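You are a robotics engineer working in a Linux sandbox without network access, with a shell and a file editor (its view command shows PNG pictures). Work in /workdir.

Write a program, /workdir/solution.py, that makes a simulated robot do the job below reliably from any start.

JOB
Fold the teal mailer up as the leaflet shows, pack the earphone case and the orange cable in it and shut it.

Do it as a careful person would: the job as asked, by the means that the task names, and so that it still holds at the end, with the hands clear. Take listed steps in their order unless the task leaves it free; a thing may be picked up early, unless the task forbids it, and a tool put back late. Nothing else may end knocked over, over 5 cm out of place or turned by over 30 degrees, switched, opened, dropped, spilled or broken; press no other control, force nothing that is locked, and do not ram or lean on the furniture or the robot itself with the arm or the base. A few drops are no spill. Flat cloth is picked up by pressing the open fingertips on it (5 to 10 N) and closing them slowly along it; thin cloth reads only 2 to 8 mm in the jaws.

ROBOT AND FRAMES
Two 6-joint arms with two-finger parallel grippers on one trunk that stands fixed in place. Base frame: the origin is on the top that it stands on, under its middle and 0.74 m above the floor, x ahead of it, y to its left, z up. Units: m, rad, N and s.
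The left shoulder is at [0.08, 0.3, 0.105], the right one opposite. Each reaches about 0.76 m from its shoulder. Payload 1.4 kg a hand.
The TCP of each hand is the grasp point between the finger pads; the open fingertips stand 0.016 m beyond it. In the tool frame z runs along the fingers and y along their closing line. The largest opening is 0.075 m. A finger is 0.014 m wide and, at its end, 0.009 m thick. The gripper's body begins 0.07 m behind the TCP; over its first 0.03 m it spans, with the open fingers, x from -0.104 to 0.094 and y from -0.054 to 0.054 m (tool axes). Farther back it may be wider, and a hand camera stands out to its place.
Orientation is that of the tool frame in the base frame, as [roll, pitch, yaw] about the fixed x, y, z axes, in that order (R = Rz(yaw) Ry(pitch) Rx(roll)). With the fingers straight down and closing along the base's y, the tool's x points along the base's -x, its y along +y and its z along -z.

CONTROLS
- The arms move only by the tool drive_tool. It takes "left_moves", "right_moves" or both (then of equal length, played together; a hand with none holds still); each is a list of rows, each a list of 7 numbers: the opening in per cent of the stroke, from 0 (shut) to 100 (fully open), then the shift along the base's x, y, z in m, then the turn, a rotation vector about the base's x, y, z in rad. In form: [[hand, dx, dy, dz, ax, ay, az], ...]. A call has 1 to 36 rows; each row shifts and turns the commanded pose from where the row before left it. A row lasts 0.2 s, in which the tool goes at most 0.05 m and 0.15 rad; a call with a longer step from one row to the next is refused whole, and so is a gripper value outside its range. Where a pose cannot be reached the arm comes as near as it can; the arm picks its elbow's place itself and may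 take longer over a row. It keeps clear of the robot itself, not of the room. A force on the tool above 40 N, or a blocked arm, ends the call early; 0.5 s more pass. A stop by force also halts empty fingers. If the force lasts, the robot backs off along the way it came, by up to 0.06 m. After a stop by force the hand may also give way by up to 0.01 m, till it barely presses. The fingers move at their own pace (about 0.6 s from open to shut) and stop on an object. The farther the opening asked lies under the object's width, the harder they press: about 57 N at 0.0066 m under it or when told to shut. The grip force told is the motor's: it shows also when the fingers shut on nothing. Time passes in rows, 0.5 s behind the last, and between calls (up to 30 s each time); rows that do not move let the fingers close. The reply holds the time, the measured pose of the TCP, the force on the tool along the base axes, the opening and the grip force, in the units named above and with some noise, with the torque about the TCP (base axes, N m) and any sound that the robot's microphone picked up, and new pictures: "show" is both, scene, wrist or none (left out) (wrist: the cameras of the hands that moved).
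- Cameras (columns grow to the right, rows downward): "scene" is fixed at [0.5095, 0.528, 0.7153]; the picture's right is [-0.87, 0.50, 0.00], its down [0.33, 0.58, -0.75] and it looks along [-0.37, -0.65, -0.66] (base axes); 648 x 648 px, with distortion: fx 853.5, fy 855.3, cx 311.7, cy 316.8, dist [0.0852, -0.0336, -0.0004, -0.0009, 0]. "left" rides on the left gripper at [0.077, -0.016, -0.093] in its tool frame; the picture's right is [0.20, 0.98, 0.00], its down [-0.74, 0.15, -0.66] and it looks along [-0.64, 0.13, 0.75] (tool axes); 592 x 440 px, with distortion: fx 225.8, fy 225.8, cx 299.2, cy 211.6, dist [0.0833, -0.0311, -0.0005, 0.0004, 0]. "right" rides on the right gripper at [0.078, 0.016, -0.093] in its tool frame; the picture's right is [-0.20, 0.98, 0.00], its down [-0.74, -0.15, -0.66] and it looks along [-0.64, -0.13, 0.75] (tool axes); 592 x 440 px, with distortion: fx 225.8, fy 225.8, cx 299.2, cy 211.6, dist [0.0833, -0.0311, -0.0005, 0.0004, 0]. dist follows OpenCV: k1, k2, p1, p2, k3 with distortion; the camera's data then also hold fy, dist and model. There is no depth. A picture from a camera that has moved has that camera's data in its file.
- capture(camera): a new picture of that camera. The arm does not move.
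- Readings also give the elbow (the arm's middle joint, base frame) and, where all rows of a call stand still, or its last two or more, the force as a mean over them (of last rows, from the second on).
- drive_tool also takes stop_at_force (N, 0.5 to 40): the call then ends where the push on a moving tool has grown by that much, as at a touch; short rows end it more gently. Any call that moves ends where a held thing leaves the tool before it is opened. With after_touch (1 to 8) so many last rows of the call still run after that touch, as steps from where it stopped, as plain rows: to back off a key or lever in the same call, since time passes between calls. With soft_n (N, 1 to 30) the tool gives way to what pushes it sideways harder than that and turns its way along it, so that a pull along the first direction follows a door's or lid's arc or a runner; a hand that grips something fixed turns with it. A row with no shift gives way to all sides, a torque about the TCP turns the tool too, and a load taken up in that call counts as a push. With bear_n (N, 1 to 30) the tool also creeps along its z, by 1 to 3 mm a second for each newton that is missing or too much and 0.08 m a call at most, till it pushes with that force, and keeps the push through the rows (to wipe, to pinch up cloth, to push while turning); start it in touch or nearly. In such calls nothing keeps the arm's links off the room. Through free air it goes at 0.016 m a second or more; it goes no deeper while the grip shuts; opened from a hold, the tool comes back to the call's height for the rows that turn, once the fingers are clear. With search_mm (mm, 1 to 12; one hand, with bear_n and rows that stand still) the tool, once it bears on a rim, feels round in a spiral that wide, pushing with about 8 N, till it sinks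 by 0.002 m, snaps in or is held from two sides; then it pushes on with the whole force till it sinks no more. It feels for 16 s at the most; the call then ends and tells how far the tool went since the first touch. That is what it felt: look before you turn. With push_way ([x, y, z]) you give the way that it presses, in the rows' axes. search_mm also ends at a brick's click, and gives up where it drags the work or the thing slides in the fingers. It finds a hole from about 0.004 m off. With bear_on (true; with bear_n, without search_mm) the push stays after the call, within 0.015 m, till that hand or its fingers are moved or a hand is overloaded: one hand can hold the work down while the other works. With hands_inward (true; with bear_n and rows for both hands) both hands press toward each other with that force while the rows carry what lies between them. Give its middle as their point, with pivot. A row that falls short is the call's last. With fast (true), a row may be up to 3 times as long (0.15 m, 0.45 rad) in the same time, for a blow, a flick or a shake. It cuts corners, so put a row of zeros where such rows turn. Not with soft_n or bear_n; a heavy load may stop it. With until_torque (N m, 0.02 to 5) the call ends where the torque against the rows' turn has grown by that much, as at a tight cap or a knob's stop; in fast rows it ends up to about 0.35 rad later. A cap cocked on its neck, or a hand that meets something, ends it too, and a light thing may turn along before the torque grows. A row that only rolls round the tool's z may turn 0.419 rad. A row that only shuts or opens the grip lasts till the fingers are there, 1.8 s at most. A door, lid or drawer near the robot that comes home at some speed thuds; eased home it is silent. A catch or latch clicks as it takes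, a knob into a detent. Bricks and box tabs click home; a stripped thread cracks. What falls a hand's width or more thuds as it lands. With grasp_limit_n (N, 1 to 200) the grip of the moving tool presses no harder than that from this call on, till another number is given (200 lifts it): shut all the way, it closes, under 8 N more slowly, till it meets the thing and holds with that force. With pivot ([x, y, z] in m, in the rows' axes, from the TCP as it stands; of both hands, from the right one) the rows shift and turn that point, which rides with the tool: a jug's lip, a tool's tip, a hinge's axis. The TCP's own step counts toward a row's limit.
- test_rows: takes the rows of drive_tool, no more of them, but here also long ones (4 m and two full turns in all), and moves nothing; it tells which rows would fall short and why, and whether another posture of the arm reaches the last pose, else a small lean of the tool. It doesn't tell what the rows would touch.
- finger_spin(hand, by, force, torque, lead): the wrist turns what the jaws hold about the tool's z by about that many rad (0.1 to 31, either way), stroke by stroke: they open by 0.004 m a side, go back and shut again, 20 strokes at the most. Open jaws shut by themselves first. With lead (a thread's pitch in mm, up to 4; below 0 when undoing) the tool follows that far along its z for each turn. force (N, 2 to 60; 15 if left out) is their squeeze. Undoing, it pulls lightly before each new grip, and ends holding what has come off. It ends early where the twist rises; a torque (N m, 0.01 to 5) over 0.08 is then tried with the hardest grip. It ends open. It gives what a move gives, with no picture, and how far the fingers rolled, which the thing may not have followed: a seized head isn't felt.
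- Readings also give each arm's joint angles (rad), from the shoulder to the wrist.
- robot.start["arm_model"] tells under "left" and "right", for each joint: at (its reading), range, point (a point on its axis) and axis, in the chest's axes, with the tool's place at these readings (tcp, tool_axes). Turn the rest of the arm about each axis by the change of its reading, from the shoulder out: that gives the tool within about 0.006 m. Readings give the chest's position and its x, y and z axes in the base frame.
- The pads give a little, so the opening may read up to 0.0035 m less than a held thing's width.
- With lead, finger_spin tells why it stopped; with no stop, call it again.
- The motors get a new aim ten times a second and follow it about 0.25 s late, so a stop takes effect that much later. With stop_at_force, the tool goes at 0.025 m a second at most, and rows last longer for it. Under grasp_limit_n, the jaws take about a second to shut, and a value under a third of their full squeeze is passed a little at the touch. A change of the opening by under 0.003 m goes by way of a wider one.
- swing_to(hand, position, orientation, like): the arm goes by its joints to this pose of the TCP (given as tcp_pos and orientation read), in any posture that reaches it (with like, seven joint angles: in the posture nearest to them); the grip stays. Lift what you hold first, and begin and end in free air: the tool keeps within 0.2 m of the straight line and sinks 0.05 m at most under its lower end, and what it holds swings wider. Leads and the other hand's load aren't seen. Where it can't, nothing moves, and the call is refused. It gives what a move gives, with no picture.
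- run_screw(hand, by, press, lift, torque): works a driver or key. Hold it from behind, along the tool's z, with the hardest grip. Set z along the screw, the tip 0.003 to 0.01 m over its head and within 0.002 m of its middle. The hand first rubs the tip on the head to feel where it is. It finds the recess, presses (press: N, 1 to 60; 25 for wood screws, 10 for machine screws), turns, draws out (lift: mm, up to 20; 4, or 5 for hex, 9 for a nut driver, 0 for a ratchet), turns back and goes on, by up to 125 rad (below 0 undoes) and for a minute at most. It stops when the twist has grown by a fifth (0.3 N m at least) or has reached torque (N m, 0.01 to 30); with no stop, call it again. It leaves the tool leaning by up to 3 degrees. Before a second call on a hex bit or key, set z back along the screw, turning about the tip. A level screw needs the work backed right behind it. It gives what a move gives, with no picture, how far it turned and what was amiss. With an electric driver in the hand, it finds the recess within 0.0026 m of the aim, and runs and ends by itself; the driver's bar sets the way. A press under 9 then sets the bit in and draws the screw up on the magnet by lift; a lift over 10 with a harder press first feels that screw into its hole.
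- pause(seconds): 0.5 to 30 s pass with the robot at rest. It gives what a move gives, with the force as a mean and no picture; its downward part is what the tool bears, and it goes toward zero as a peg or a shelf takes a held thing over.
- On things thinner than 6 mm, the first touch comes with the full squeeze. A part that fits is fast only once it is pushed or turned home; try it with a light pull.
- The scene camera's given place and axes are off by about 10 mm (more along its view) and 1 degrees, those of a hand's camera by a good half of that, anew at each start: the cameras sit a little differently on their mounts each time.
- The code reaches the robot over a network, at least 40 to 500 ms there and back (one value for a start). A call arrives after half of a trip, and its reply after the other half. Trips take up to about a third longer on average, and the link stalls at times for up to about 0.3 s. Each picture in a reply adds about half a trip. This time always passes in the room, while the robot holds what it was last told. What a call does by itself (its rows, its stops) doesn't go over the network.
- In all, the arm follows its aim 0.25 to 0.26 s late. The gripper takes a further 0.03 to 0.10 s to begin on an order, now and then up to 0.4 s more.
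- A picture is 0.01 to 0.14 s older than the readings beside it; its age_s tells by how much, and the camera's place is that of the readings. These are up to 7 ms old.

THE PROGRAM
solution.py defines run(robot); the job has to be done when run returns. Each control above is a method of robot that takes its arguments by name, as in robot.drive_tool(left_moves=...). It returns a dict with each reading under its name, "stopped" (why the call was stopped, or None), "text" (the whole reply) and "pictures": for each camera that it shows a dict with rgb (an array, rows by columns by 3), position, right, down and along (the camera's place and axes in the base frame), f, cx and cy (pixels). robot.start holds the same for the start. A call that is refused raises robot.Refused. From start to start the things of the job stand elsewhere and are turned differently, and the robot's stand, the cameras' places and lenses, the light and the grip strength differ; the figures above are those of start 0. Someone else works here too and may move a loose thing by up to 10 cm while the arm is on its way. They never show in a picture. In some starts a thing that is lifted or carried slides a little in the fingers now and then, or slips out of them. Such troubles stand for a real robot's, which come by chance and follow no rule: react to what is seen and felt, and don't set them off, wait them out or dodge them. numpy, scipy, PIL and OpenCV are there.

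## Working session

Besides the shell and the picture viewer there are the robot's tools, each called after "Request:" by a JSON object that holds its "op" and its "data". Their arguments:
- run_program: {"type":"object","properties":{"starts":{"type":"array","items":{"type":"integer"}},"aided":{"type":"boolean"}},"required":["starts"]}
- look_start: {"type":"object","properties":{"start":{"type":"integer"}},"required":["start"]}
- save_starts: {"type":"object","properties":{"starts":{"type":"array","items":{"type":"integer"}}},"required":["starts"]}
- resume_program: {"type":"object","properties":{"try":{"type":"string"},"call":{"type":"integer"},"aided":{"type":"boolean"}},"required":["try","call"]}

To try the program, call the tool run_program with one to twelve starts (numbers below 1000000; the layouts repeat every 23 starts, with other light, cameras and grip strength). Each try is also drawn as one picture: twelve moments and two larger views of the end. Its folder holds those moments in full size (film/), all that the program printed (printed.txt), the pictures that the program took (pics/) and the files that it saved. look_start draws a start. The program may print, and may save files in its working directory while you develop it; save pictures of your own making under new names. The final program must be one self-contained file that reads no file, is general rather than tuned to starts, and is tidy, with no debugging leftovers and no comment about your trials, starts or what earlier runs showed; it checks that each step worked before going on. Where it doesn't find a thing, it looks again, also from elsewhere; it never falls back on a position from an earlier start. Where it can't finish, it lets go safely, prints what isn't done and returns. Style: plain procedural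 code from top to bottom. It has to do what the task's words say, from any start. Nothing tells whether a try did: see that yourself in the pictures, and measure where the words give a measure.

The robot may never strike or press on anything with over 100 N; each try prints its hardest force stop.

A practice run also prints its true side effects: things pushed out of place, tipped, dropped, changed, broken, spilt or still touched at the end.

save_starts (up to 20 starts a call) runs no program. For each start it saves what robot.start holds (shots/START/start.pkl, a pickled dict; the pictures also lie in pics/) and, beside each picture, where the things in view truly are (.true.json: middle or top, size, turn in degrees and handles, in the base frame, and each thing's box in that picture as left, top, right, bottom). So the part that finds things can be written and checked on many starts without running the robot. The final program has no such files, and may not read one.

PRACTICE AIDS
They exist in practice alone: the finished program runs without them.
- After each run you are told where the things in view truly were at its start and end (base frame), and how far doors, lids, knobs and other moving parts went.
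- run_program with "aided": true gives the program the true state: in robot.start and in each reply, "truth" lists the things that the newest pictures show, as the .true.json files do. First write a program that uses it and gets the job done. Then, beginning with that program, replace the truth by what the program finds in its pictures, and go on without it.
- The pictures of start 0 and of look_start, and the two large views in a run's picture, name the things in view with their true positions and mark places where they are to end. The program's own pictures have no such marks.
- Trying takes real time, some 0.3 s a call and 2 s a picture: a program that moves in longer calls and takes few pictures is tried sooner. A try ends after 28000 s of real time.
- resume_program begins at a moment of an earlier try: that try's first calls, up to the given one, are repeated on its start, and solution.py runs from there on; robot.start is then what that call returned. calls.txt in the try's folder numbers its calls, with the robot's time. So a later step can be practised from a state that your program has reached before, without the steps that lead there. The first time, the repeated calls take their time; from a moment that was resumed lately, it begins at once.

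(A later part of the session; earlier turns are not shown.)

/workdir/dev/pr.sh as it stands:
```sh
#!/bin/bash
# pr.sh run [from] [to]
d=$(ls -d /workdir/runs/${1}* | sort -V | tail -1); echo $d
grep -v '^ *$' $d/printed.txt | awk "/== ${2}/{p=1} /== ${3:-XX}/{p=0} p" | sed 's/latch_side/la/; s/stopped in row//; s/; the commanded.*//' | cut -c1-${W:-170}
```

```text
truly, at the start (base frame, m): teal mailer middle [0.22, -0.061, 0.002], turned 79.0 degrees; earphone case middle [0.196, 0.227, 0.01], turned 74.0 degrees; teal mailer inside top [0.216, -0.061, 0.003], turned 79.0 degrees; orange cable middle [0.254, -0.411, 0.009], turned -178.0 degrees; yellow cloth middle [0.181, -0.615, 0.006]; teal mailer right inner wall middle [0.256, 0.129, 0.002], turned to 0.0 degrees (shut 90.0, open 0.0); teal mailer right wall top middle [0.25, 0.096, 0.002], turned to 0.0 degrees (shut 90.0, open 0.0); teal mailer right front ear middle [0.327, 0.035, 0.002], turned to -0.0 degrees (shut 90.0, open 0.0); teal mailer left inner wall middle [0.184, -0.252, 0.002], turned to 0.0 degrees (shut 90.0, open 0.0); teal mailer right outer wall middle [0.243, 0.061, 0.002], turned to -0.0 degrees (shut 90.0, open 0.0); teal mailer left wall top middle [0.19, -0.218, 0.002], turned to 0.0 degrees (shut 90.0, open 0.0); teal mailer right back ear middle [0.156, 0.068, 0.002], turned to 0.0 degrees (shut 90.0, open 0.0); teal mailer left outer wall middle [0.197, -0.184, 0.002], turned to -0.0 degrees (shut 90.0, open 0.0); teal mailer left front ear middle [0.284, -0.191, 0.002], turned to -0.0 degrees (shut 90.0, open 0.0); teal mailer left back ear middle [0.113, -0.158, 0.002], turned to 0.0 degrees (shut 90.0, open 0.0); teal mailer front wall middle [0.306, -0.078, 0.002], turned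 to 0.0 degrees (shut 90.0, open 0.0)
truly, at the end (base frame, m): teal mailer middle [0.311, 0.009, 0.002], turned 97.0 degrees; teal mailer right wall top middle [0.3, 0.098, 0.065], turned to 83.3 degrees (shut 90.0, open 0.0); teal mailer right outer wall middle [0.3, 0.102, 0.033], turned to 89.6 degrees (shut 90.0, open 0.0); teal mailer right inner wall middle [0.301, 0.094, 0.034], turned to 96.0 degrees (shut 90.0, open 0.0); teal mailer right front ear middle [0.335, 0.102, 0.034], turned to 89.5 degrees (shut 90.0, open 0.0); teal mailer left wall top middle [0.321, -0.081, 0.065], turned to 86.4 degrees (shut 90.0, open 0.0); teal mailer left outer wall middle [0.321, -0.084, 0.033], turned to 89.5 degrees (shut 90.0, open 0.0); teal mailer left inner wall middle [0.321, -0.077, 0.034], turned to 92.9 degrees (shut 90.0, open 0.0); teal mailer left lid wing middle [0.314, -0.068, 0.04], turned to 103.2 degrees (shut 90.0, open 0.0); teal mailer left front ear middle [0.356, -0.077, 0.034], turned to 89.6 degrees (shut 90.0, open 0.0); teal mailer lid middle [0.306, 0.008, 0.062], turned to 95.5 degrees (shut 90.0, open 0.0); teal mailer back wall middle [0.253, 0.002, 0.033], turned to 86.9 degrees (shut 90.0, open 0.0); teal mailer tuck flap middle [0.362, 0.014, 0.032], turned to 83.5 degrees (shut 90.0, open 0.0); teal mailer front wall middle [0.37, 0.015, 0.033], turned to 83.6 degrees (shut 90.0, open 0.0); yellow cloth middle [0.181, -0.615, 0.006]
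truly, parts that move: teal mailer right inner wall turns from 90 (shut) to 0 (open) degrees: 0 at the start, 0 to 109.9 on the way, 96 at the end; teal mailer right wall top turns from 90 (shut) to 0 (open) degrees: 0 at the start, 0 to 93.8 on the way, 83.3 at the end; teal mailer right front ear turns from 90 (shut) to 0 (open) degrees: -0 at the start, -38.6 to 159.5 on the way, 89.5 at the end; teal mailer left inner wall turns from 90 (shut) to 0 (open) degrees: 0 at the start, 0 to 111 on the way, 92.9 at the end; teal mailer right outer wall turns from 90 (shut) to 0 (open) degrees: -0 at the start, -0.1 to 90.7 on the way, 89.6 at the end; teal mailer left wall top turns from 90 (shut) to 0 (open) degrees: 0 at the start, 0 to 92.9 on the way, 86.4 at the end; teal mailer right back ear turns from 90 (shut) to 0 (open) degrees: 0 at the start, -71.3 to 172 on the way, 89.5 at the end; teal mailer left outer wall turns from 90 (shut) to 0 (open) degrees: -0 at the start, -0 to 90.8 on the way, 89.5 at the end

start 220: the program ran to its end; ended at 868 s after 555 calls; force stops 0; side effects: none; picture: runs/108_start220/film.png
truly, at the start (base frame, m): teal mailer middle [0.227, -0.117, 0.002], turned 98.0 degrees; earphone case middle [0.14, 0.186, 0.01], turned 88.0 degrees; teal mailer inside top [0.223, -0.118, 0.003], turned 98.0 degrees; orange cable middle [0.196, -0.425, 0.009], turned -176.0 degrees; yellow cloth middle [0.181, -0.615, 0.006]; blue towel middle [-0.093, -0.617, 0.01]; teal mailer right inner wall middle [0.201, 0.075, 0.002], turned to 0.0 degrees (shut 90.0, open 0.0); teal mailer right front ear middle [0.297, 0.008, 0.002], turned to -0.0 degrees (shut 90.0, open 0.0); teal mailer right wall top middle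 [0.205, 0.041, 0.002], turned to 0.0 degrees (shut 90.0, open 0.0); teal mailer left inner wall middle [0.254, -0.31, 0.002], turned to 0.0 degrees (shut 90.0, open 0.0); teal mailer right outer wall middle [0.21, 0.006, 0.002], turned to -0.0 degrees (shut 90.0, open 0.0); teal mailer left wall top middle [0.249, -0.276, 0.002], turned to 0.0 degrees (shut 90.0, open 0.0); teal mailer left back ear middle [0.157, -0.243, 0.002], turned to 0.0 degrees (shut 90.0, open 0.0); teal mailer left outer wall middle [0.245, -0.241, 0.002], turned to -0.0 degrees (shut 90.0, open 0.0); teal mailer left lid wing middle [0.069, -0.246, 0.002], turned to 0.0 degrees (shut 90.0, open 0.0); teal mailer front wall middle [0.314, -0.105, 0.002], turned to 0.0 degrees (shut 90.0, open 0.0)
truly, at the end (base frame, m): teal mailer right wall top middle [0.277, 0.1, 0.065], turned to 87.2 degrees (shut 90.0, open 0.0); teal mailer right outer wall middle [0.277, 0.103, 0.033], turned to 89.5 degrees (shut 90.0, open 0.0); teal mailer right front ear middle [0.312, 0.105, 0.034], turned to 89.6 degrees (shut 90.0, open 0.0); teal mailer right inner wall middle [0.278, 0.096, 0.034], turned to 92.1 degrees (shut 90.0, open 0.0); teal mailer right lid wing middle [0.274, 0.088, 0.039], turned to 98.8 degrees (shut 90.0, open 0.0); teal mailer left wall top middle [0.304, -0.078, 0.065], turned to 86.3 degrees (shut 90.0, open 0.0); teal mailer left outer wall middle [0.305, -0.081, 0.033], turned to 89.5 degrees (shut 90.0, open 0.0); teal mailer left inner wall middle [0.304, -0.074, 0.034], turned to 93.0 degrees (shut 90.0, open 0.0); teal mailer left lid wing middle [0.298, -0.065, 0.04], turned to 103.2 degrees (shut 90.0, open 0.0); teal mailer left front ear middle [0.339, -0.073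, 0.034], turned to 89.6 degrees (shut 90.0, open 0.0); teal mailer lid middle [0.287, 0.01, 0.062], turned to 94.5 degrees (shut 90.0, open 0.0); teal mailer tuck flap middle [0.342, 0.019, 0.032], turned to 84.5 degrees (shut 90.0, open 0.0); teal mailer front wall middle [0.35, 0.02, 0.033], turned to 83.7 degrees (shut 90.0, open 0.0); teal mailer back wall middle [0.234, 0.002, 0.033], turned to 87.9 degrees (shut 90.0, open 0.0); yellow cloth middle [0.181, -0.615, 0.006]
truly, parts that move: teal mailer right inner wall turns from 90 (shut) to 0 (open) degrees: 0 at the start, 0 to 109.4 on the way, 92.1 at the end; teal mailer right front ear turns from 90 (shut) to 0 (open) degrees: -0 at the start, -40.7 to 159.9 on the way, 89.6 at the end; teal mailer right wall top turns from 90 (shut) to 0 (open) degrees: 0 at the start, 0 to 98.1 on the way, 87.2 at the end; teal mailer left inner wall turns from 90 (shut) to 0 (open) degrees: 0 at the start, 0 to 111.6 on the way, 93 at the end; teal mailer right outer wall turns from 90 (shut) to 0 (open) degrees: -0 at the start, -0.1 to 90.8 on the way, 89.5 at the end; teal mailer left wall top turns from 90 (shut) to 0 (open) degrees: 0 at the start, 0 to 92.8 on the way, 86.3 at the end; teal mailer left back ear turns from 90 (shut) to 0 (open) degrees: 0 at the start, -70.1 to 169.5 on the way, 89.5 at the end; teal mailer left outer wall turns from 90 (shut) to 0 (open) degrees: -0 at the start, -0 to 91.1 on the way, 89.5 at the end

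start 221: the program ran to its end; ended at 650 s after 416 calls; force stops 0; side effects: none; picture: runs/108_start221/film.png
truly, at the start (base frame, m): teal mailer middle [0.239, -0.132, 0.002], turned 124.0 degrees; earphone case middle [0.205, 0.201, 0.01], turned 113.0 degrees; teal mailer inside top [0.236, -0.134, 0.003], turned 124.0 degrees; orange cable middle [0.211, -0.439, 0.009], turned -172.0 degrees; yellow cloth middle [0.181, -0.615, 0.006]; blue towel middle [-0.093, -0.617, 0.01]; teal mailer right front ear middle [0.246, 0.012, 0.002], turned to -0.0 degrees (shut 90.0, open 0.0); teal mailer left lid wing middle [0.154, -0.317, 0.002], turned to 0.0 degrees (shut 90.0, open 0.0); teal mailer left back ear middle [0.232, -0.276, 0.002], turned to 0.0 degrees (shut 90.0, open 0.0); teal mailer right inner wall middle [0.13, 0.029, 0.002], turned to 0.0 degrees (shut 90.0, open 0.0); teal mailer left inner wall middle [0.348, -0.292, 0.002], turned to -0.0 degrees (shut 90.0, open 0.0); teal mailer right wall top middle [0.149, 0.0, 0.002], turned to 0.0 degrees (shut 90.0, open 0.0); teal mailer front wall middle [0.311, -0.082, 0.002], turned to 0.0 degrees (shut 90.0, open 0.0); teal mailer tuck flap middle [0.027, -0.277, 0.002], turned to -0.0 degrees (shut 90.0, open 0.0); teal mailer right outer wall middle [0.169, -0.028, 0.002], turned to -0.0 degrees (shut 90.0, open 0.0); teal mailer left wall top middle [0.329, -0.264, 0.002], turned to -0.0 degrees (shut 90.0, open 0.0)
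truly, at the end (base frame, m): teal mailer middle [0.311, 0.0, 0.002], turned 88.0 degrees; earphone case middle [0.163, 0.257, 0.01], turned 99.0 degrees; teal mailer inside top [0.307, 0.0, 0.003], turned 88.0 degrees; teal mailer right lid wing middle [0.247, 0.108, 0.119], turned to 0.0 degrees (shut 90.0, open 0.0); teal mailer left lid wing middle [0.239, -0.102, 0.119], turned to 3.3 degrees (shut 90.0, open 0.0); teal mailer right wall top middle [0.314, 0.09, 0.065], turned to 87.2 degrees (shut 90.0, open 0.0); teal mailer right back ear middle [0.28, 0.091, 0.034], turned to 89.4 degrees (shut 90.0, open 0.0); teal mailer left wall top middle [0.307, -0.09, 0.065], turned to 83.1 degrees (shut 90.0, open 0.0); teal mailer right outer wall middle [0.315, 0.093, 0.033], turned to 89.5 degrees (shut 90.0, open 0.0); teal mailer right inner wall middle [0.314, 0.086, 0.034], turned to 92.1 degrees (shut 90.0, open 0.0); teal mailer left back ear middle [0.272, -0.089, 0.034], turned to 89.5 degrees (shut 90.0, open 0.0); teal mailer left outer wall middle [0.307, -0.094, 0.033], turned to 89.5 degrees (shut 90.0, open 0.0); teal mailer right front ear middle [0.348, 0.089, 0.034], turned to 89.5 degrees (shut 90.0, open 0.0); teal mailer left inner wall middle [0.307, -0.086, 0.034], turned to 96.2 degrees (shut 90.0, open 0.0); teal mailer left front ear middle [0.341, -0.092, 0.034], turned to 89.5 degrees (shut 90.0, open 0.0); teal mailer lid middle [0.242, 0.003, 0.119], turned to -0.3 degrees (shut 90.0, open 0.0)
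truly, parts that move: teal mailer right front ear turns from 90 (shut) to 0 (open) degrees: -0 at the start, -27.9 to 161.3 on the way, 89.5 at the end; teal mailer left lid wing turns from 90 (shut) to 0 (open) degrees: 0 at the start, -3.1 to 27.7 on the way, 3.3 at the end; teal mailer left back ear turns from 90 (shut) to 0 (open) degrees: 0 at the start, -71.1 to 167.2 on the way, 89.5 at the end; teal mailer right inner wall turns from 90 (shut) to 0 (open) degrees: 0 at the start, 0 to 108.7 on the way, 92.1 at the end; teal mailer left inner wall turns from 90 (shut) to 0 (open) degrees: -0 at the start, -0 to 110.5 on the way, 96.2 at the end; teal mailer right wall top turns from 90 (shut) to 0 (open) degrees: 0 at the start, 0 to 98.4 on the way, 87.2 at the end; teal mailer front wall turns from 90 (shut) to 0 (open) degrees: 0 at the start, -1.5 to 147.1 on the way, 85.4 at the end; teal mailer tuck flap turns from 90 (shut) to 0 (open) degrees: -0 at the start, -0 to 1 on the way, 0.9 at the end

start 224: the program ran to its end; ended at 934 s after 662 calls; force stops 1, the hardest at 40 N; side effects: none; picture: runs/108_start224/film.png
truly, at the start (base frame, m): teal mailer middle [0.151, -0.102, 0.002], turned 113.0 degrees; earphone case middle [0.151, 0.207, 0.01], turned 90.0 degrees; teal mailer inside top [0.147, -0.103, 0.003], turned 113.0 degrees; orange cable middle [0.187, -0.385, 0.009], turned 162.0 degrees; yellow cloth middle [0.131, -0.615, 0.006]; blue towel middle [-0.143, -0.617, 0.01]; teal mailer right front ear middle [0.185, 0.038, 0.002], turned to -0.0 degrees (shut 90.0, open 0.0); teal mailer left inner wall middle [0.228, -0.28, 0.002], turned to 0.0 degrees (shut 90.0, open 0.0); teal mailer left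 wall top middle [0.214, -0.249, 0.002], turned to 0.0 degrees (shut 90.0, open 0.0); teal mailer right inner wall middle [0.074, 0.076, 0.002], turned to 0.0 degrees (shut 90.0, open 0.0); teal mailer right wall top middle [0.087, 0.045, 0.002], turned to 0.0 degrees (shut 90.0, open 0.0); teal mailer left lid wing middle [0.032, -0.268, 0.002], turned to 0.0 degrees (shut 90.0, open 0.0); teal mailer left back ear middle [0.117, -0.242, 0.002], turned to 0.0 degrees (shut 90.0, open 0.0); teal mailer front wall middle [0.231, -0.067, 0.002], turned to 0.0 degrees (shut 90.0, open 0.0); teal mailer right outer wall middle [0.101, 0.013, 0.002], turned to -0.0 degrees (shut 90.0, open 0.0); teal mailer left outer wall middle [0.2, -0.217, 0.002], turned to -0.0 degrees (shut 90.0, open 0.0)
truly, at the end (base frame, m): teal mailer middle [0.287, 0.014, 0.002], turned 93.0 degrees; teal mailer right wall top middle [0.282, 0.104, 0.065], turned to 79.5 degrees (shut 90.0, open 0.0); teal mailer right outer wall middle [0.282, 0.108, 0.033], turned to 89.6 degrees (shut 90.0, open 0.0); teal mailer right inner wall middle [0.283, 0.1, 0.035], turned to 99.7 degrees (shut 90.0, open 0.0); teal mailer left wall top middle [0.292, -0.076, 0.065], turned to 86.5 degrees (shut 90.0, open 0.0); teal mailer right lid wing middle [0.28, 0.091, 0.04], turned to 102.9 degrees (shut 90.0, open 0.0); teal mailer left outer wall middle [0.292, -0.079, 0.033], turned to 89.6 degrees (shut 90.0, open 0.0); teal mailer left inner wall middle [0.292, -0.072, 0.034], turned to 92.8 degrees (shut 90.0, open 0.0); teal mailer lid middle [0.284, 0.014, 0.062], turned to 93.4 degrees (shut 90.0, open 0.0); teal mailer back wall middle [0.23, 0.011, 0.033], turned to 89.0 degrees (shut 90.0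, open 0.0); teal mailer tuck flap middle [0.34, 0.017, 0.032], turned to 85.9 degrees (shut 90.0, open 0.0); teal mailer front wall middle [0.344, 0.017, 0.033], turned to 89.7 degrees (shut 90.0, open 0.0); yellow cloth middle [0.131, -0.615, 0.006]
truly, parts that move: teal mailer right front ear turns from 90 (shut) to 0 (open) degrees: -0 at the start, -62.8 to 161.3 on the way, 89.5 at the end; teal mailer left inner wall turns from 90 (shut) to 0 (open) degrees: 0 at the start, 0 to 111.5 on the way, 92.8 at the end; teal mailer left wall top turns from 90 (shut) to 0 (open) degrees: 0 at the start, 0 to 88.7 on the way, 86.5 at the end; teal mailer right inner wall turns from 90 (shut) to 0 (open) degrees: 0 at the start, -0.2 to 110.6 on the way, 99.7 at the end; teal mailer right wall top turns from 90 (shut) to 0 (open) degrees: 0 at the start, 0 to 98.6 on the way, 79.5 at the end; teal mailer left lid wing turns from 90 (shut) to 0 (open) degrees: 0 at the start, -13.4 to 172 on the way, 103.1 at the end; teal mailer left back ear turns from 90 (shut) to 0 (open) degrees: 0 at the start, -57.6 to 165.2 on the way, 89.5 at the end; teal mailer front wall turns from 90 (shut) to 0 (open) degrees: 0 at the start, -0.7 to 156.2 on the way, 89.7 at the end
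```

```bash
cd /workdir; ls; ls runs 2>/dev/null | tail -20; cat dev/pl.sh; wc -l src/*.py
```

```text
__pycache__
dev
pics
runs
shots
solution.py
src
start0
107_start203
107_start204
107_start205
107_start206
107_start207
107_start208
107_start209
107_start210
108_start211
108_start212
108_start213
108_start214
108_start215
108_start216
108_start217
108_start218
108_start219
108_start220
108_start221
108_start224
#!/bin/bash
/workdir/dev/pr.sh "$@" | sed -E 's/ (C[lr]|E[BF][lr]|I[lr]|O[lr])=[0-9]+//g'
  350 src/a_core.py
  274 src/b_vision.py
  100 src/c_find.py
  638 src/d_steps.py
  280 src/e_close.py
   56 src/y_run.py
 1698 total
```

```bash
cd /workdir; cat src/a_core.py src/e_close.py src/y_run.py
```

```text
"""Fold the teal mailer, pack the earphone case and the orange cable in it, and shut it.

Units are mm, degrees and N; only joint angles are in rad. A side s is 1 for the left and
-1 for the right. The mailer's frame has its origin under the middle of the bottom panel,
u toward the front wall, v to the left and z up. Poses are written for the left hand and
mirrored for the right one.
"""
import re
from contextlib import suppress

import cv2
import numpy as np
from scipy.spatial.transform import Rotation

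NAME = {1: 'left', -1: 'right', 0: 'scene'}
JOINTS = [0, 1, 3, 4, 5, 6]                      # the six joints among the seven readings
STIFFNESS = np.array([80, 80, 80, 10, 10, 10.])  # of the joints, N m per rad
TIP = 18                                         # from the TCP to the shut fingertips
OPEN = 75
DOWN = np.diag([-1., 1., -1.])
X, Y, Z = np.eye(3)
S = {}                                           # all that is known of the robot and the work


class Trouble(Exception):
    """A step did not work out."""


def require(condition, otherwise):
    if not condition:
        raise Trouble(otherwise)


# ---------------------------------------------------------------- geometry

def turn(axis, degrees):
    return Rotation.from_rotvec(np.radians(degrees) * np.asarray(axis, float)).as_matrix()


def frame(rotation, origin):
    out = np.eye(4)
    out[:3, :3], out[:3, 3] = rotation, origin
    return out


def carried(frames, points):
    """The points as moved by one 4x4 frame, or each by its own."""
    return np.einsum('...ij,...j->...i', frames[..., :3, :3], points) + frames[..., :3, 3]


def turn_between(a, b):
    return Rotation.from_matrix(b[:3, :3] @ a[:3, :3].T).as_rotvec()


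def linkage(points, axes, parents, angles, root=np.eye(4)):
    """The frames of hinged parts at these angles (rad), and the twist of each hinge."""
    frames = np.tile(np.eye(4), (len(axes), 1, 1))
    frames[:, :3, :3] = Rotation.from_rotvec(axes * angles[:, None]).as_matrix()
    frames[:, :3, 3] = points - carried(frames, points)
    for i, parent in enumerate(parents):
        frames[i] = (frames[parent] if parent >= 0 else root) @ frames[i]
    axes = np.einsum('kij,kj->ki', frames[:, :3, :3], axes)
    return frames, np.c_[np.cross(carried(frames, points), axes), axes]


# ---------------------------------------------------------------- the mailer's blank

def cut_blank():
    """(name, side) -> (parent, hinge point, hinge axis, outline) of each panel, lying flat."""
    def oblong(u0, u1, v0, v1):
        return [(u0, v0), (u1, v0), (u1, v1), (u0, v1)]

    def both_sides(half):
        return half + [(u, -v) for u, v in half[::-1] if v]

    panels = {
        ('bottom', 0): (None, (0, 0), Z, oblong(-56.5, 56.5, -93.3, 93.3)),
        ('front', 0): (('bottom', 0), (56.5, 0), -Y,
                       both_sides([(56.5, 90), (118.7, 90), (118.7, 11), (111, 8), (108, 0)])),
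        ('back', 0): (('bottom', 0), (-56.5, 0), Y, oblong(-119.2, -56.5, -90, 90)),
        ('lid', 0): (('back', 0), (-119.2, 0), Y, oblong(-229.1, -119.2, -82, 82)),
        ('tuck', 0): (('lid', 0), (-229.1, 0), Y,
                      both_sides([(-229.1, 77), (-268, 76), (-280, 71), (-285, 58)]))}
    ear = [(58.5, 90), (116, 90), (114.5, 118), (101, 142), (62.5, 142), (58.5, 138)]
    wing = [(-121, 82), (-124, 95), (-131, 108), (-146, 123), (-168, 135), (-203, 135), (-222, 82)]
    for s in (1, -1):
        for name, parent, hinge, outline in (
                ('front ear', ('front', 0), 90, ear),
                ('back ear', ('back', 0), 90, [(-u, v) for u, v in ear]),
                ('outer', ('bottom', 0), 93.3, oblong(-57, 57, 93.3, 156.3)),
                ('top', ('outer', s), 156.3, oblong(-53.5, 53.5, 156.3, 163.2)),
                ('inner', ('top', s), 163.2, [(-53, 163.2), (53, 163.2), (50, 224), (-50, 224)]),
                ('wing', ('lid', 0), 82, wing)):
            panels[name, s] = (parent, (0, s * hinge), s * X, [(u, s * v) for u, v in outline])
    return panels


CARD = 3.0
PANELS = cut_blank()
KEYS = list(PANELS)
PARENTS = [KEYS.index(p[0]) if p[0] else -1 for p in PANELS.values()]
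HINGE_POINTS = np.array([(*p[1], CARD / 2) for p in PANELS.values()])
HINGE_AXES = np.array([p[2] for p in PANELS.values()])


def index(name, s=1):
    return KEYS.index((name, 0) if (name, 0) in PANELS else (name.replace('_', ' '), s))


def mailer_frame(place):
    return frame(turn(Z, place[2]), (place[0], place[1], 0))


def folded(angles, place=(0, 0, 0)):
    return linkage(HINGE_POINTS, HINGE_AXES, PARENTS, np.radians(angles), mailer_frame(place))


def on(panel, u, v, off=0, **angles):
    """Where the blank's point (u, v), off outside the panel, lies once the creases stand at
    these angles; and the way that folds the panel further."""
    all_angles = np.zeros(len(KEYS))
    for name, angle in angles.items():
        all_angles[index(name)] = angle
    part = folded(all_angles)[0][index(panel)]
    return carried(part, np.array([u, v, -off], float)), part[:3, 2]


# ---------------------------------------------------------------- the arms

def begin(robot):
    S.clear()
    hand = [2.5] * 6 + [3, 3, 5, 0.6, 0.6, 0.6]  # how far its joints and its camera's mount may be off
    S.update(robot=robot, reply=robot.start, arm={}, sent={}, goal={}, posture={}, adrift=set(), clicks=0, latched=set(),
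             place=np.array([250., 0, 0]), angles=np.zeros(len(KEYS)), errors={s: np.zeros(12) for s in NAME},
             certainty=np.diag(np.array(hand + hand + [1] * 6 + [10, 10, 20, 1, 1, 1]) ** -2.))
    chest = np.array(robot.start['chest position'])
    for s in (1, -1):
        model = robot.start['arm_model'][NAME[s]]
        axes = np.array(model['axis'])[JOINTS]
        tool = Rotation.from_matrix(np.array(model['tool_axes']).T).as_matrix()
        S['arm'][s] = dict(at=np.array(model['at'])[JOINTS], limits=np.array(model['range'])[JOINTS],
                           points=1000 * (np.array(model['point'])[JOINTS] + chest),
                           axes=axes / np.linalg.norm(axes, axis=1)[:, None],
                           tips=frame(tool, 1000 * (model['tcp'] + chest) + TIP * tool[:, 2]))
        S['sent'][s] = read_tcp(s)
        take_stock(s)


def call(control, **arguments):
    try:
        S['reply'] = getattr(S['robot'], control)(**arguments)
    except S['robot'].Refused as refusal:
        lose_track((1, -1))
        raise Trouble(f'the robot refused: {refusal}') from None
    S['clicks'] += (S['reply'].get('heard') or '').count('click')


def forward(s, q):
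    """The frame of the fingertips at joint angles q, the joints' twists and the links' frames."""
    arm = S['arm'][s]
    links, twists = linkage(arm['points'], arm['axes'], range(-1, 5), q - arm['at'])
    return links[-1] @ arm['tips'], twists, links


def inverse(s, pose, q):
    """Joint angles near q that reach the pose; at a joint's limit the place goes before the turn."""
    low, high = (S['arm'][s]['limits'] + [0.02, -0.02]).T + joint_errors(s)
    for _ in range(40):
        tips, twists, _ = forward(s, q)
        miss = np.r_[pose[:3, 3] - tips[:3, 3], 40 * turn_between(tips, pose)]
        slopes = np.c_[twists[:, :3] + np.cross(twists[:, 3:], tips[:3, 3]), 40 * twists[:, 3:]]
        for _ in range(2):
            step = np.linalg.solve(slopes @ slopes.T + np.eye(6), slopes @ miss)
            slopes[((q <= low) & (step < 0)) | ((q >= high) & (step > 0))] = 0
        q = np.clip(q + step * min(1, 0.3 / (np.abs(step).max() + 1e-9)), low, high)
        if np.abs(step).max() < 5e-4:
            break
    return q


def joint_errors(s):
    """By how much the joints truly stand beyond their readings, as the cameras have shown."""
    return np.radians(S['errors'][s][:6])


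def read_joints(s):
    return np.array(S['reply'][NAME[s] + '_joint angles'])[JOINTS]


def read_tcp(s):
    return frame(Rotation.from_euler('xyz', S['reply'][NAME[s] + '_orientation']).as_matrix(),
                 1000 * np.array(S['reply'][NAME[s] + '_tcp_pos']))


def read_width(s):
    return 1000 * S['reply'][NAME[s] + '_gripper_width']


def fingertips(s):
    return forward(s, read_joints(s) + joint_errors(s))[0]


def take_stock(s):
    """Make the hand's goal the pose in which it stands."""
    S['posture'][s] = read_joints(s) + joint_errors(s)
    S['goal'][s] = (fingertips(s), min(OPEN, read_width(s)), np.zeros(3))


def lose_track(hands):
    """After a stop, the hands are told to be about where they stand."""
    S['sent'].update({s: read_tcp(s) for s in hands})
    S['adrift'].update(hands)


def command(s, q, force):
    """The TCP pose to ask for so that the soft joints stand at q while the fingertips push."""
    tips, twists, _ = forward(s, q)
    torque = twists @ np.r_[force, np.cross(tips[:3, 3], force)] / 1000
    asked = np.clip(q + torque / STIFFNESS - joint_errors(s), *(S['arm'][s]['limits'] + [0.015, -0.015]).T)
    return forward(s, asked)[0] @ frame(np.eye(3), -TIP * Z)


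def blend(a, b, share):
    rotation = Rotation.from_rotvec(share * turn_between(a, b)).as_matrix() @ a[:3, :3]
    return frame(rotation, a[:3, 3] + share * (b[:3, 3] - a[:3, 3]))


def plan(steps, speed):
    """One entry a row: side -> (TCP pose to ask for, opening)."""
    path = []
    for step in steps:
        hands = [s for s in (1, -1) if s in step]
        rows = step.get('rows', 1)
        for s in hands:
            (a, _, push_a), (b, _, push_b) = S['goal'][s], step[s]
            way = np.linalg.norm(b[:3, 3] - a[:3, 3] + 2.5 * (push_b - push_a))
            rows = max(rows, way / step.get('speed', speed), np.linalg.norm(turn_between(a, b)) / 0.13)
        rows = int(np.ceil(rows))
        for share in np.arange(1, rows + 1) / rows:
            path.append({})
            for s in hands:
                (a, _, push_a), (b, width, push_b) = S['goal'][s], step[s]
                S['posture'][s] = inverse(s, blend(a, b, share), S['posture'][s])
                path[-1][s] = command(s, S['posture'][s], push_a + share * (push_b - push_a)), width
        S['goal'].update({s: step[s] for s in hands})
    return path


def send(path, hands, options):
    """Drive as much of the path as fits into one call; returns the entry that each row serves."""
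    rows, serves = {s: [] for s in hands}, []
    for i, entry in enumerate(path):
        shift = {s: np.r_[(entry[s][0][:3, 3] - S['sent'][s][:3, 3]) / 1000,
                          turn_between(S['sent'][s], entry[s][0])] for s in hands}
        longest = 0.048 if i else 0.02
        n = 1 + int(max(max(np.linalg.norm(d[:3]) / longest, np.linalg.norm(d[3:]) / 0.148)
                        for d in shift.values()))
        if len(serves) + n > 36:
            break
        serves += [i] * n
        for s in hands:
            rows[s] += [[float(entry[s][1]) / OPEN * 100, *map(float, shift[s] / n)]] * n
            S['sent'][s] = entry[s][0]
    require(serves, 'a hand is far from where it should be')
    call('drive_tool', **{NAME[s] + '_moves': rows[s] for s in hands}, **options)
    return serves


def move(*steps, speed=40, **options):
    """Lead the hands through the steps, at most speed mm a row.

    A step maps sides to goals, and may give its own 'speed' or a least number of 'rows'."""
    entry = {s: (S['sent'][s], S['goal'][s][1]) for s in (1, -1)}
    hands = [s for s in (1, -1) if any(s in step for step in steps)]
    path = [entry := entry | row for row in plan(steps, speed)]
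    setbacks, pushing = 0, any(S['goal'][s][2].any() for s in hands)
    while path:
        serves = send(path, hands, options)
        stopped = S['reply']['stopped']
        short = [line for line in S['reply']['text'].split('\n') if 'out of reach' in line]
        if not stopped and not short:
            path = path[serves[-1] + 1:]
            continue
        hands = [1, -1] if stopped else hands
        lose_track(hands)
        why = stopped or short[0]
        skip = not stopped or (pushing and 'blocked' in why)  # a hand that is meant to push may well stand still
        setbacks += 1 if skip or 'held thing' in why else 3
        if setbacks > 5:
            for s in hands:
                take_stock(s)
            raise Trouble(why)
        row = int((re.findall(r'row (\d+)', why) or [1])[0])
        path = path[serves[min(row, len(serves)) - 1] + skip:]


def insist(*steps, until=lambda: False):
    """Take the steps one by one, asking each time for what the soft joints have given way."""
    lags = {s: np.zeros(6) for s in (1, -1)}
    for step in steps:
        move({s: (frame(Rotation.from_rotvec(lags[s][3:]).as_matrix() @ pose[:3, :3], pose[:3, 3] + lags[s][:3]), *rest)
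              for s, (pose, *rest) in step.items()}, speed=10)
        for s, (pose, _, _) in step.items():
            miss = np.r_[pose[:3, 3] - fingertips(s)[:3, 3], turn_between(fingertips(s), pose)]
            lags[s] = np.clip(lags[s] + 0.7 * miss, *np.outer([-1, 1], [35, 35, 35, 0.2, 0.2, 0.2]))
        if until():
            break


def settle():
    """Find out where the hands that were stopped are told to be: in free air, midway between
    where they come to rest from one side and from the other."""
    while S['adrift']:
        s, rests = S['adrift'].pop(), []
        pose, width, _ = S['goal'][s]
        for way in (15, -15):
            move(*[goal(s, pose[:3, 3] + shift, pose[:3, :3], width) for shift in (way, 0)], speed=15)
            rests.append(read_tcp(s))
        S['sent'][s] = blend(*rests, 0.5)


def wait(seconds):
    call('pause', seconds=seconds)


def lean(toward, tilt, yaw):
    """Fingers down at this yaw, then tilted so that the wrist goes toward that compass angle."""
    return turn(turn(Z, toward) @ Y, tilt) @ turn(Z, yaw) @ DOWN


def goal(s, point, rotation, width=0):
    """A step that puts the fingertips at a point of the base frame."""
    return {s: (frame(rotation, point), width, np.zeros(3))}


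def at(s, point, rotation, width=0, pad=0, push=(0, 0, 0)):
    """A step in the mailer's frame: the spot pad aside from the middle between the fingertips
    goes to the point and pushes there."""
    mirror, mailer = np.diag([1, s, 1, 1]), mailer_frame(S['place'])
    pose = frame(rotation, np.asarray(point) - pad * rotation[:, 1])
    force = (mailer @ mirror)[:3, :3] @ push
    return {s: (mailer @ mirror @ pose @ mirror, float(np.clip(width, 0, OPEN)), force)}


def slow(step, speed):
    return step | {'speed': speed}


def lasting(step, rows):
    return step | {'rows': rows}


# ---------------------------------------------------------------- packing

ROOM = {'earphone case': (54, 66), 'orange cable': (54, 79)}  # the wings come down deepest in front, by the case


def overshoot(thing, seen):
    """How far the thing reaches out of the space that the wings and the tuck flap leave in the box."""
    corners = (CUBE * SIZES[thing] / 2) @ turn(Z, seen[2]).T + [*seen[:2], 0]
    return (np.abs(in_mailer(corners)[:, :2] - [-4, 0]) - ROOM[thing]).max()


def in_box(s, u, v, share, z, width=0):
    """The hand on its way down to (u, v); toward the back wall it leans, to keep off the lid."""
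    return at(s, (4 + share * (u - 4), v, z), turn(Y, share * np.interp(u, (-26, 13), (13, -2))) @ lean(90, 0, -90), width)


def lower(s, u, v, z, width):
    move(in_box(s, u, v, 0.7, 50, width), in_box(s, u, v, 1, 32, width), slow(in_box(s, u, v, 1, z, width), 8), speed=15)


def lift_out(s, u, v, z, width, grip):
    move(lasting(in_box(s, u, v, 1, z, width), 5), in_box(s, u, v, 1, 32, width), in_box(s, u, v, 0.7, 50, width),
         in_box(s, u, v, 0.2, 90, width), speed=15, grasp_limit_n=grip)


def fetch(thing, seen):
    """Bring the thing from the table to over the box; returns the hand that has it."""
    s = 1 if seen[1] > S['place'][1] else -1
    move(aside(-s), aside(s))
    seen, _, rotation = pick_up(thing, s, [(0, -50 * s)])
    try:
        move(at(s, (0, 250, 75), lean(90, 0, -80)) | watch(-s), speed=30)
        look()
        check_hold(thing, s)
        move(at(s, (4, 190, 90), lean(90, 0, -90)) | aside(-s), peer(s, 0), speed=30)
    except Trouble:
        if holds(thing, s):
            move(at(s, (0, 250, 90), lean(90, 0, -80)), speed=20)
            put_down(s, seen, rotation)
        raise
    return s


def pack(thing, u, v, z):
    """Lay the thing on the mailer's bottom, its length along v; the fingertips go down to z."""
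    S['views'] = []
    seen = find(thing)
    if overshoot(thing, seen) > 25:
        s = fetch(thing, seen)
    else:
        s, (u_now, v_now, _) = 1, in_mailer([*seen[:2], 0])
        move(watch(s), peer(s))
        if overshoot(thing, seen) < 0:
            return move(watch(s))
        grip = np.clip(u_now, -30, 16), np.clip(v_now, -20, 50), 6
        lower(s, *grip, SIZES[thing][1] + 12)
        lift_out(s, *grip, 0, 30)
    check_hold(thing, s)
    width = read_width(s) + 8
    move(in_box(s, u, v, 0.2, 90))
    lower(s, u, v, z, 0)
    lift_out(s, u, v, z, width, 200)
    move(peer(s))
    S['views'] = take(s)
    seen = spot(thing, S['views'])
    move(both(watch))
    look()
    require(seen is not None and overshoot(thing, seen) < 3, f'the {thing} does not lie well in the box')


# ---------------------------------------------------------------- the lid

PINCH = (24, 16, 11, 7, 4, 0, 0)  # the openings by which the jaws shut on a wing


def on_lid(up, v, off=-1.5, lid=0):
    return on('lid', -119.2 - up, v, off, back=88, lid=lid)[0]


def crease(moment, degrees, arm):
    """The force that bends a fresh crease, which yields at this moment (N m)."""
    return 1000 * moment * np.interp(degrees, (-5, 12, 45, 90, 150), (0, 0.9, 1, 1.2, 1.5)) / arm


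def lid_grip(s, push=(0, 0, 0), width=0, v=62, up=42, ahead=0):
    return sideways(s, on_lid(up, v) + ahead * X, width, push=push)


def wing_grip(s, push=(0, 0, 0), width=0):
    return sideways(s, on_lid(44, 58, -3), width, tilt=70, push=push)


def holding(s, push=(0, 0, 0)):
    """A step in which the shut hand stays where it is and pushes."""
    return {s: (S['goal'][s][0], 0, mailer_frame(S['place'])[:3, :3] @ push)}


def grip_lid(s):
    """Come from the side with the lid and its wing between the jaws, and set the lid upright in shutting them."""
    rims = [on('wing', -176, v, back=angle('back'), lid=angle('lid'), wing=angle('wing', s))[0] for v in (82, 135)]
    ahead = np.mean(rims, 0)[0] - on_lid(57, 0)[0]
    move(lid_grip(s, width=OPEN, v=165, up=75, ahead=ahead), slow(lid_grip(s, width=OPEN, ahead=ahead), 20),
         *shutting(lambda width: lid_grip(s, width=width, ahead=ahead * width / 50)))
    require(read_width(s) > 1.2, 'the lid is not in the jaws')


def release_lid(s):
    move(*[lid_grip(s, width=width) for width in (8, 16, 26, 40)], lid_grip(s, width=40, v=165, up=75))


def on_wing(s, hold, degrees, arm=38, up=54, off=3, load=1):
    """The front finger folds the wing and the rear one comes up behind the lid. If the other hand
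    holds the lid, hold gives its step, and it pushes back."""
    point, way = on('wing', -119.2 - up, 82 + arm, off, back=88, wing=degrees)
    push = way * crease(0.09, degrees, arm) * load
    point = point + (6 * push[0] - 1.5 * push[1]) * X
    thick = np.interp(degrees, (70, 110), (9, 0))
    width = np.clip(point[0] - thick - on_lid(up, 0, 0)[0] + min(22, (150 - degrees) * 0.6), 0, OPEN)
    step = sideways(s, point, width, width / 2 + thick, 0, np.interp(degrees, (75, 135), (61, 70)), push=push)
    return step | hold(-s, push * [-1, 1, 0]) if hold else step


def fold_wing(s, hold):
    """Fold the wing onto the lid and pinch it there, while the other hand holds the lid."""
    move(sideways(s, (-85, 170, 130), 0, 9), on_wing(s, hold, -20, off=10))
    move(*[on_wing(s, hold, degrees) for degrees in (0, 12, 30)], speed=10)
    for pose in ((50,), (70,), (90,), (110, 36, 52), (130, 33, 49, 3, 0.4)):
        move(on_wing(s, hold, *pose), speed=10)
    move(*[wing_grip(s, width=width) | hold(-s) for width in PINCH], speed=12)


def pinch_wings():
    """Pinch both wings to the lid at once; they stand square to it already."""
    move(both(sideways, (-45, 170, 130), 60), slow(both(on_wing, None, 70, 38, 54, 3, 0), 20))
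    for pose in ((90, 38, 54, 3, 0), (110, 36, 52, 3, 0.6), (130, 33, 49, 3, 0.4)):
        move(both(on_wing, None, *pose), speed=10)
    move(*[both(wing_grip, (0, 0, 0), width) for width in PINCH], speed=12)


def release_wing(s):
    def behind(width, v, up=42):
        return sideways(s, on_lid(up, v, 0), width, 2 - width / 2, 0, np.interp(v, (60, 110), (70, 60)))

    move(behind(12, 58), behind(25, 61), behind(40, 67), behind(52, 80), behind(55, 105, 48), behind(55, 160, 75), speed=20)
    S['angles'][index('wing', s)] = min(angle('wing', s), 103)


def break_tuck(s, effort):
    """Push the tuck flap over, while the other hand holds the lid; returns whether it has stayed bent.
    Its crease may need a greater effort until it first gives."""
    def fold(degrees):
        point, way = on('tuck', -275, 5, np.interp(degrees, (0, 90), (1, 4)), back=88, lid=2, tuck=degrees)
        push = way * crease(0.22, degrees, 42)
        load = np.interp(degrees, (10, 38, 62, 86), (1, effort, effort, 1))
        return sideways(s, point + push[0] * X, 0, 9, -10, push=load * push) | holding(-s, load * push * [-1, 0, 0])

    def far_enough():
        return fingertips(s)[2, 3] < 178

    take_stock(-s)
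    rest = holding(-s)
    move(sideways(s, (-82, 160, 205), 0, 9, -10), sideways(s, (-82, 5, 218), 0, 9, -10))
    insist(*map(fold, (0, 10, 20, 30, 38, 46, 54, 62, 70, 78, 86, 94, 100)), until=far_enough)
    went = fingertips(s)[2, 3] < 186
    move(sideways(s, (-28, 8, 202), 0, 9, -10) | rest, sideways(s, (-48, 15, 222), 0, 9, -10),
         sideways(s, (-50, 30, 235), 0, 9, -10), speed=12)
    move(sideways(s, (-40, 170, 200), OPEN), profile(s, -15))
    look(tuck=45 if went else 15)
    return angle('tuck') > 32


def corner(s, lid, tuck, push, slack=0, arm=34):
    """The front pad's edge lies on the tuck flap and the rear pad's, but for the slack, on the lid."""
    front = on('tuck', -229 - arm, 5, back=88, lid=lid, tuck=tuck)[0]
    behind, inward = on('lid', -195, 5, back=88, lid=lid)
    across, _, up = turn(Y, lid - 36).T
    width = min(OPEN, (front - behind) @ inward / (across @ inward) + slack)
    return sideways(s, front + 6 * up, width, width / 2, lid - 36, push=push)


def way_to_corner(s):
    return [sideways(s, (-40, 170, 205), 60, 30, -20), sideways(s, (-45, 30, 238), 60, 30, -34)]


def take_corner(s):
    """Press the tuck flap down until the jaws have the lid's corner between them."""
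    def fold(degrees, slack=18, arm=42):
        return corner(s, 2, degrees, -Z * np.interp(degrees, (45, 100), (0, 5)), slack, arm)

    try:
        move(*way_to_corner(s), fold(25))
        insist(*map(fold, (45, 58, 70, 82, 92, 101)), fold(103, 10, 39), fold(104, 2, 36))
        move(lasting(corner(s, 2, 106, -7 * Z), 3))
        release_wing(-s)
        move(lasting(corner(s, 2, 114, -6 * Z), 4) | profile(-s))
        look(tuck=112, wing=103, lid=8)
        require(angle('tuck') > 98, 'the tuck flap is not held in')
        require(min(angle('wing', 1), angle('wing', -1)) > 80, 'a wing of the lid stands out')
    except Trouble:
        move(*[slow(fold(degrees), 10) for degrees in (92, 70, 45, 25)], *way_to_corner(s)[::-1], speed=25)
        S['angles'][index('tuck')] = min(angle('tuck'), 60)
        raise


def profile(s, u=15):
    """A pose from which the hand's camera sees the lid and its tuck flap edge on."""
    return sideways(s, (u, 170, 150), OPEN, tilt=55)


def on_top(s, lid, up, width, roll, force):
    """The rear finger presses on the lid."""
    return sideways(s, on_lid(up, 5, 4, lid), width, -width / 2 - 2, roll, push=(0, 0, -force))


def swing_lid(s):
    """Swing the lid down with the tuck flap held in, bearing down on it so that the box stays put."""
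    for lid in (8, 16, 26, 36, 46, 54, 62, 69, 76):
        forward, _, outward = turn(Y, lid - 2).T
        move(lasting(corner(s, lid, 114, forward - np.interp(lid, (15, 45, 70), (5.5, 3, 2)) * outward), 2), speed=12)
    look(lid=76, tuck=100)
    move(lasting(on_top(s, 77, 76, 52, 25, 3), 4))
    move(lasting(on_top(s, 80, 70, 56, 5, 3), 3), lasting(on_top(s, 85, 66, 58, -8, 4), 3))


def above_lid(s):
    return [slow(sideways(s, (7, 5, 78), 60, -32, -15), 10), sideways(s, (20, 12, 150), 60, -32, tilt=50)]


def press_lid(s):
    """Press the lid home, and keep it there while its crease sets."""
    for force in (8, 14, 20):
        move(on_top(s, 92, 64, 60, -15, force), speed=8)
        if down := fingertips(s)[2, 3] < 81:
            break
    wait(8)
    move(*above_lid(s))
    move(both(watch))
    look(lid=94, tuck=86)
    require(down and angle('back') + angle('lid') > 166, 'the lid is not down')
    require(angle('tuck') > 68 and min(angle('wing', 1), angle('wing', -1)) > 55, 'a flap of the lid is not inside')


def fold_wings():
    """Fold both wings in; the right hand then holds the lid by its wing."""
    require(angle('lid') < 25, 'the lid does not stand open')
    if angle('wing', -1) > 65:
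        pinch_wings()
        carry(working_place(), lambda: both(wing_grip))
    else:
        grip_lid(-1)
        check_unmoved()
        carry(working_place(), lambda: lid_grip(-1) | profile(1))
        look()
        fold_wing(1, lid_grip)
        release_lid(-1)
        fold_wing(-1, wing_grip)
    release_wing(1)
    move(profile(1))
    S['angles'][index('wing', -1)] = 170
    look(side=1, wing=100)
    require(angle('wing') > 75, "the lid's wing stands out")


def close_lid():
    if angle('lid') > 60:
        move(*above_lid(1)[::-1])
        return press_lid(1)
    try:
        fold_wings()
        require(any(break_tuck(1, effort) for effort in (1.3, 2.3, 3.2)), 'the tuck flap does not bend')
        take_corner(1)
    except Trouble:
        for s in (1, -1):
            if 1.2 < read_width(s) < 12:
                release_wing(s)
        raise
    swing_lid(1)
    press_lid(1)


# ---------------------------------------------------------------- the job

JOB = [('finding the mailer', find_blank),
       ('clearing the way', park_case),
       ("laying the mailer at the table's edge", calibrate_at_edge),
       ('lifting the lid', lift_lid),
       ('raising the back wall', raise_back),
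       ('raising the front wall', raise_front),
       ('setting the back wall upright', set_back),
       ('folding in the left ears', fold_ears, 1),
       ('folding in the right ears', fold_ears, -1),
       ('rolling the left wall', roll_side, 1),
       ('rolling the right wall', roll_side, -1),
       ('squaring the box', centre),
       ('packing the earphone case', pack, 'earphone case', 13, 31, 6),
       ('packing the orange cable', pack, 'orange cable', -26, 14, 17),
       ('shutting the lid', close_lid)]


def regroup():
    """After a setback: take the hands away and see afresh how things stand."""
    withdraw()
    S['views'] = take(1, -1, 0)
    if 'edge' in S:
        survey(S['views'])
        if S['edge'] - S['place'][0] < 60 or angle('back') > 30:
            move(both(watch))
            look()


def attempt(words, step, *arguments):
    """Whether the step works out within a few tries."""
    for setbacks in range(5):
        try:
            if setbacks:
                regroup()
            settle()
            step(*arguments)
            return True
        except Trouble as trouble:
            print(f'Trouble in {words}: {trouble}')
    return False


def run(robot):
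    begin(robot)
    for number, step in enumerate(JOB):
        if not attempt(*step):
            with suppress(Trouble):
                withdraw()
            print('Not done:', ', '.join(words for words, *_ in JOB[number:]))
            return
    move(both(aside))
    print('The mailer is folded, packed and shut.')
```

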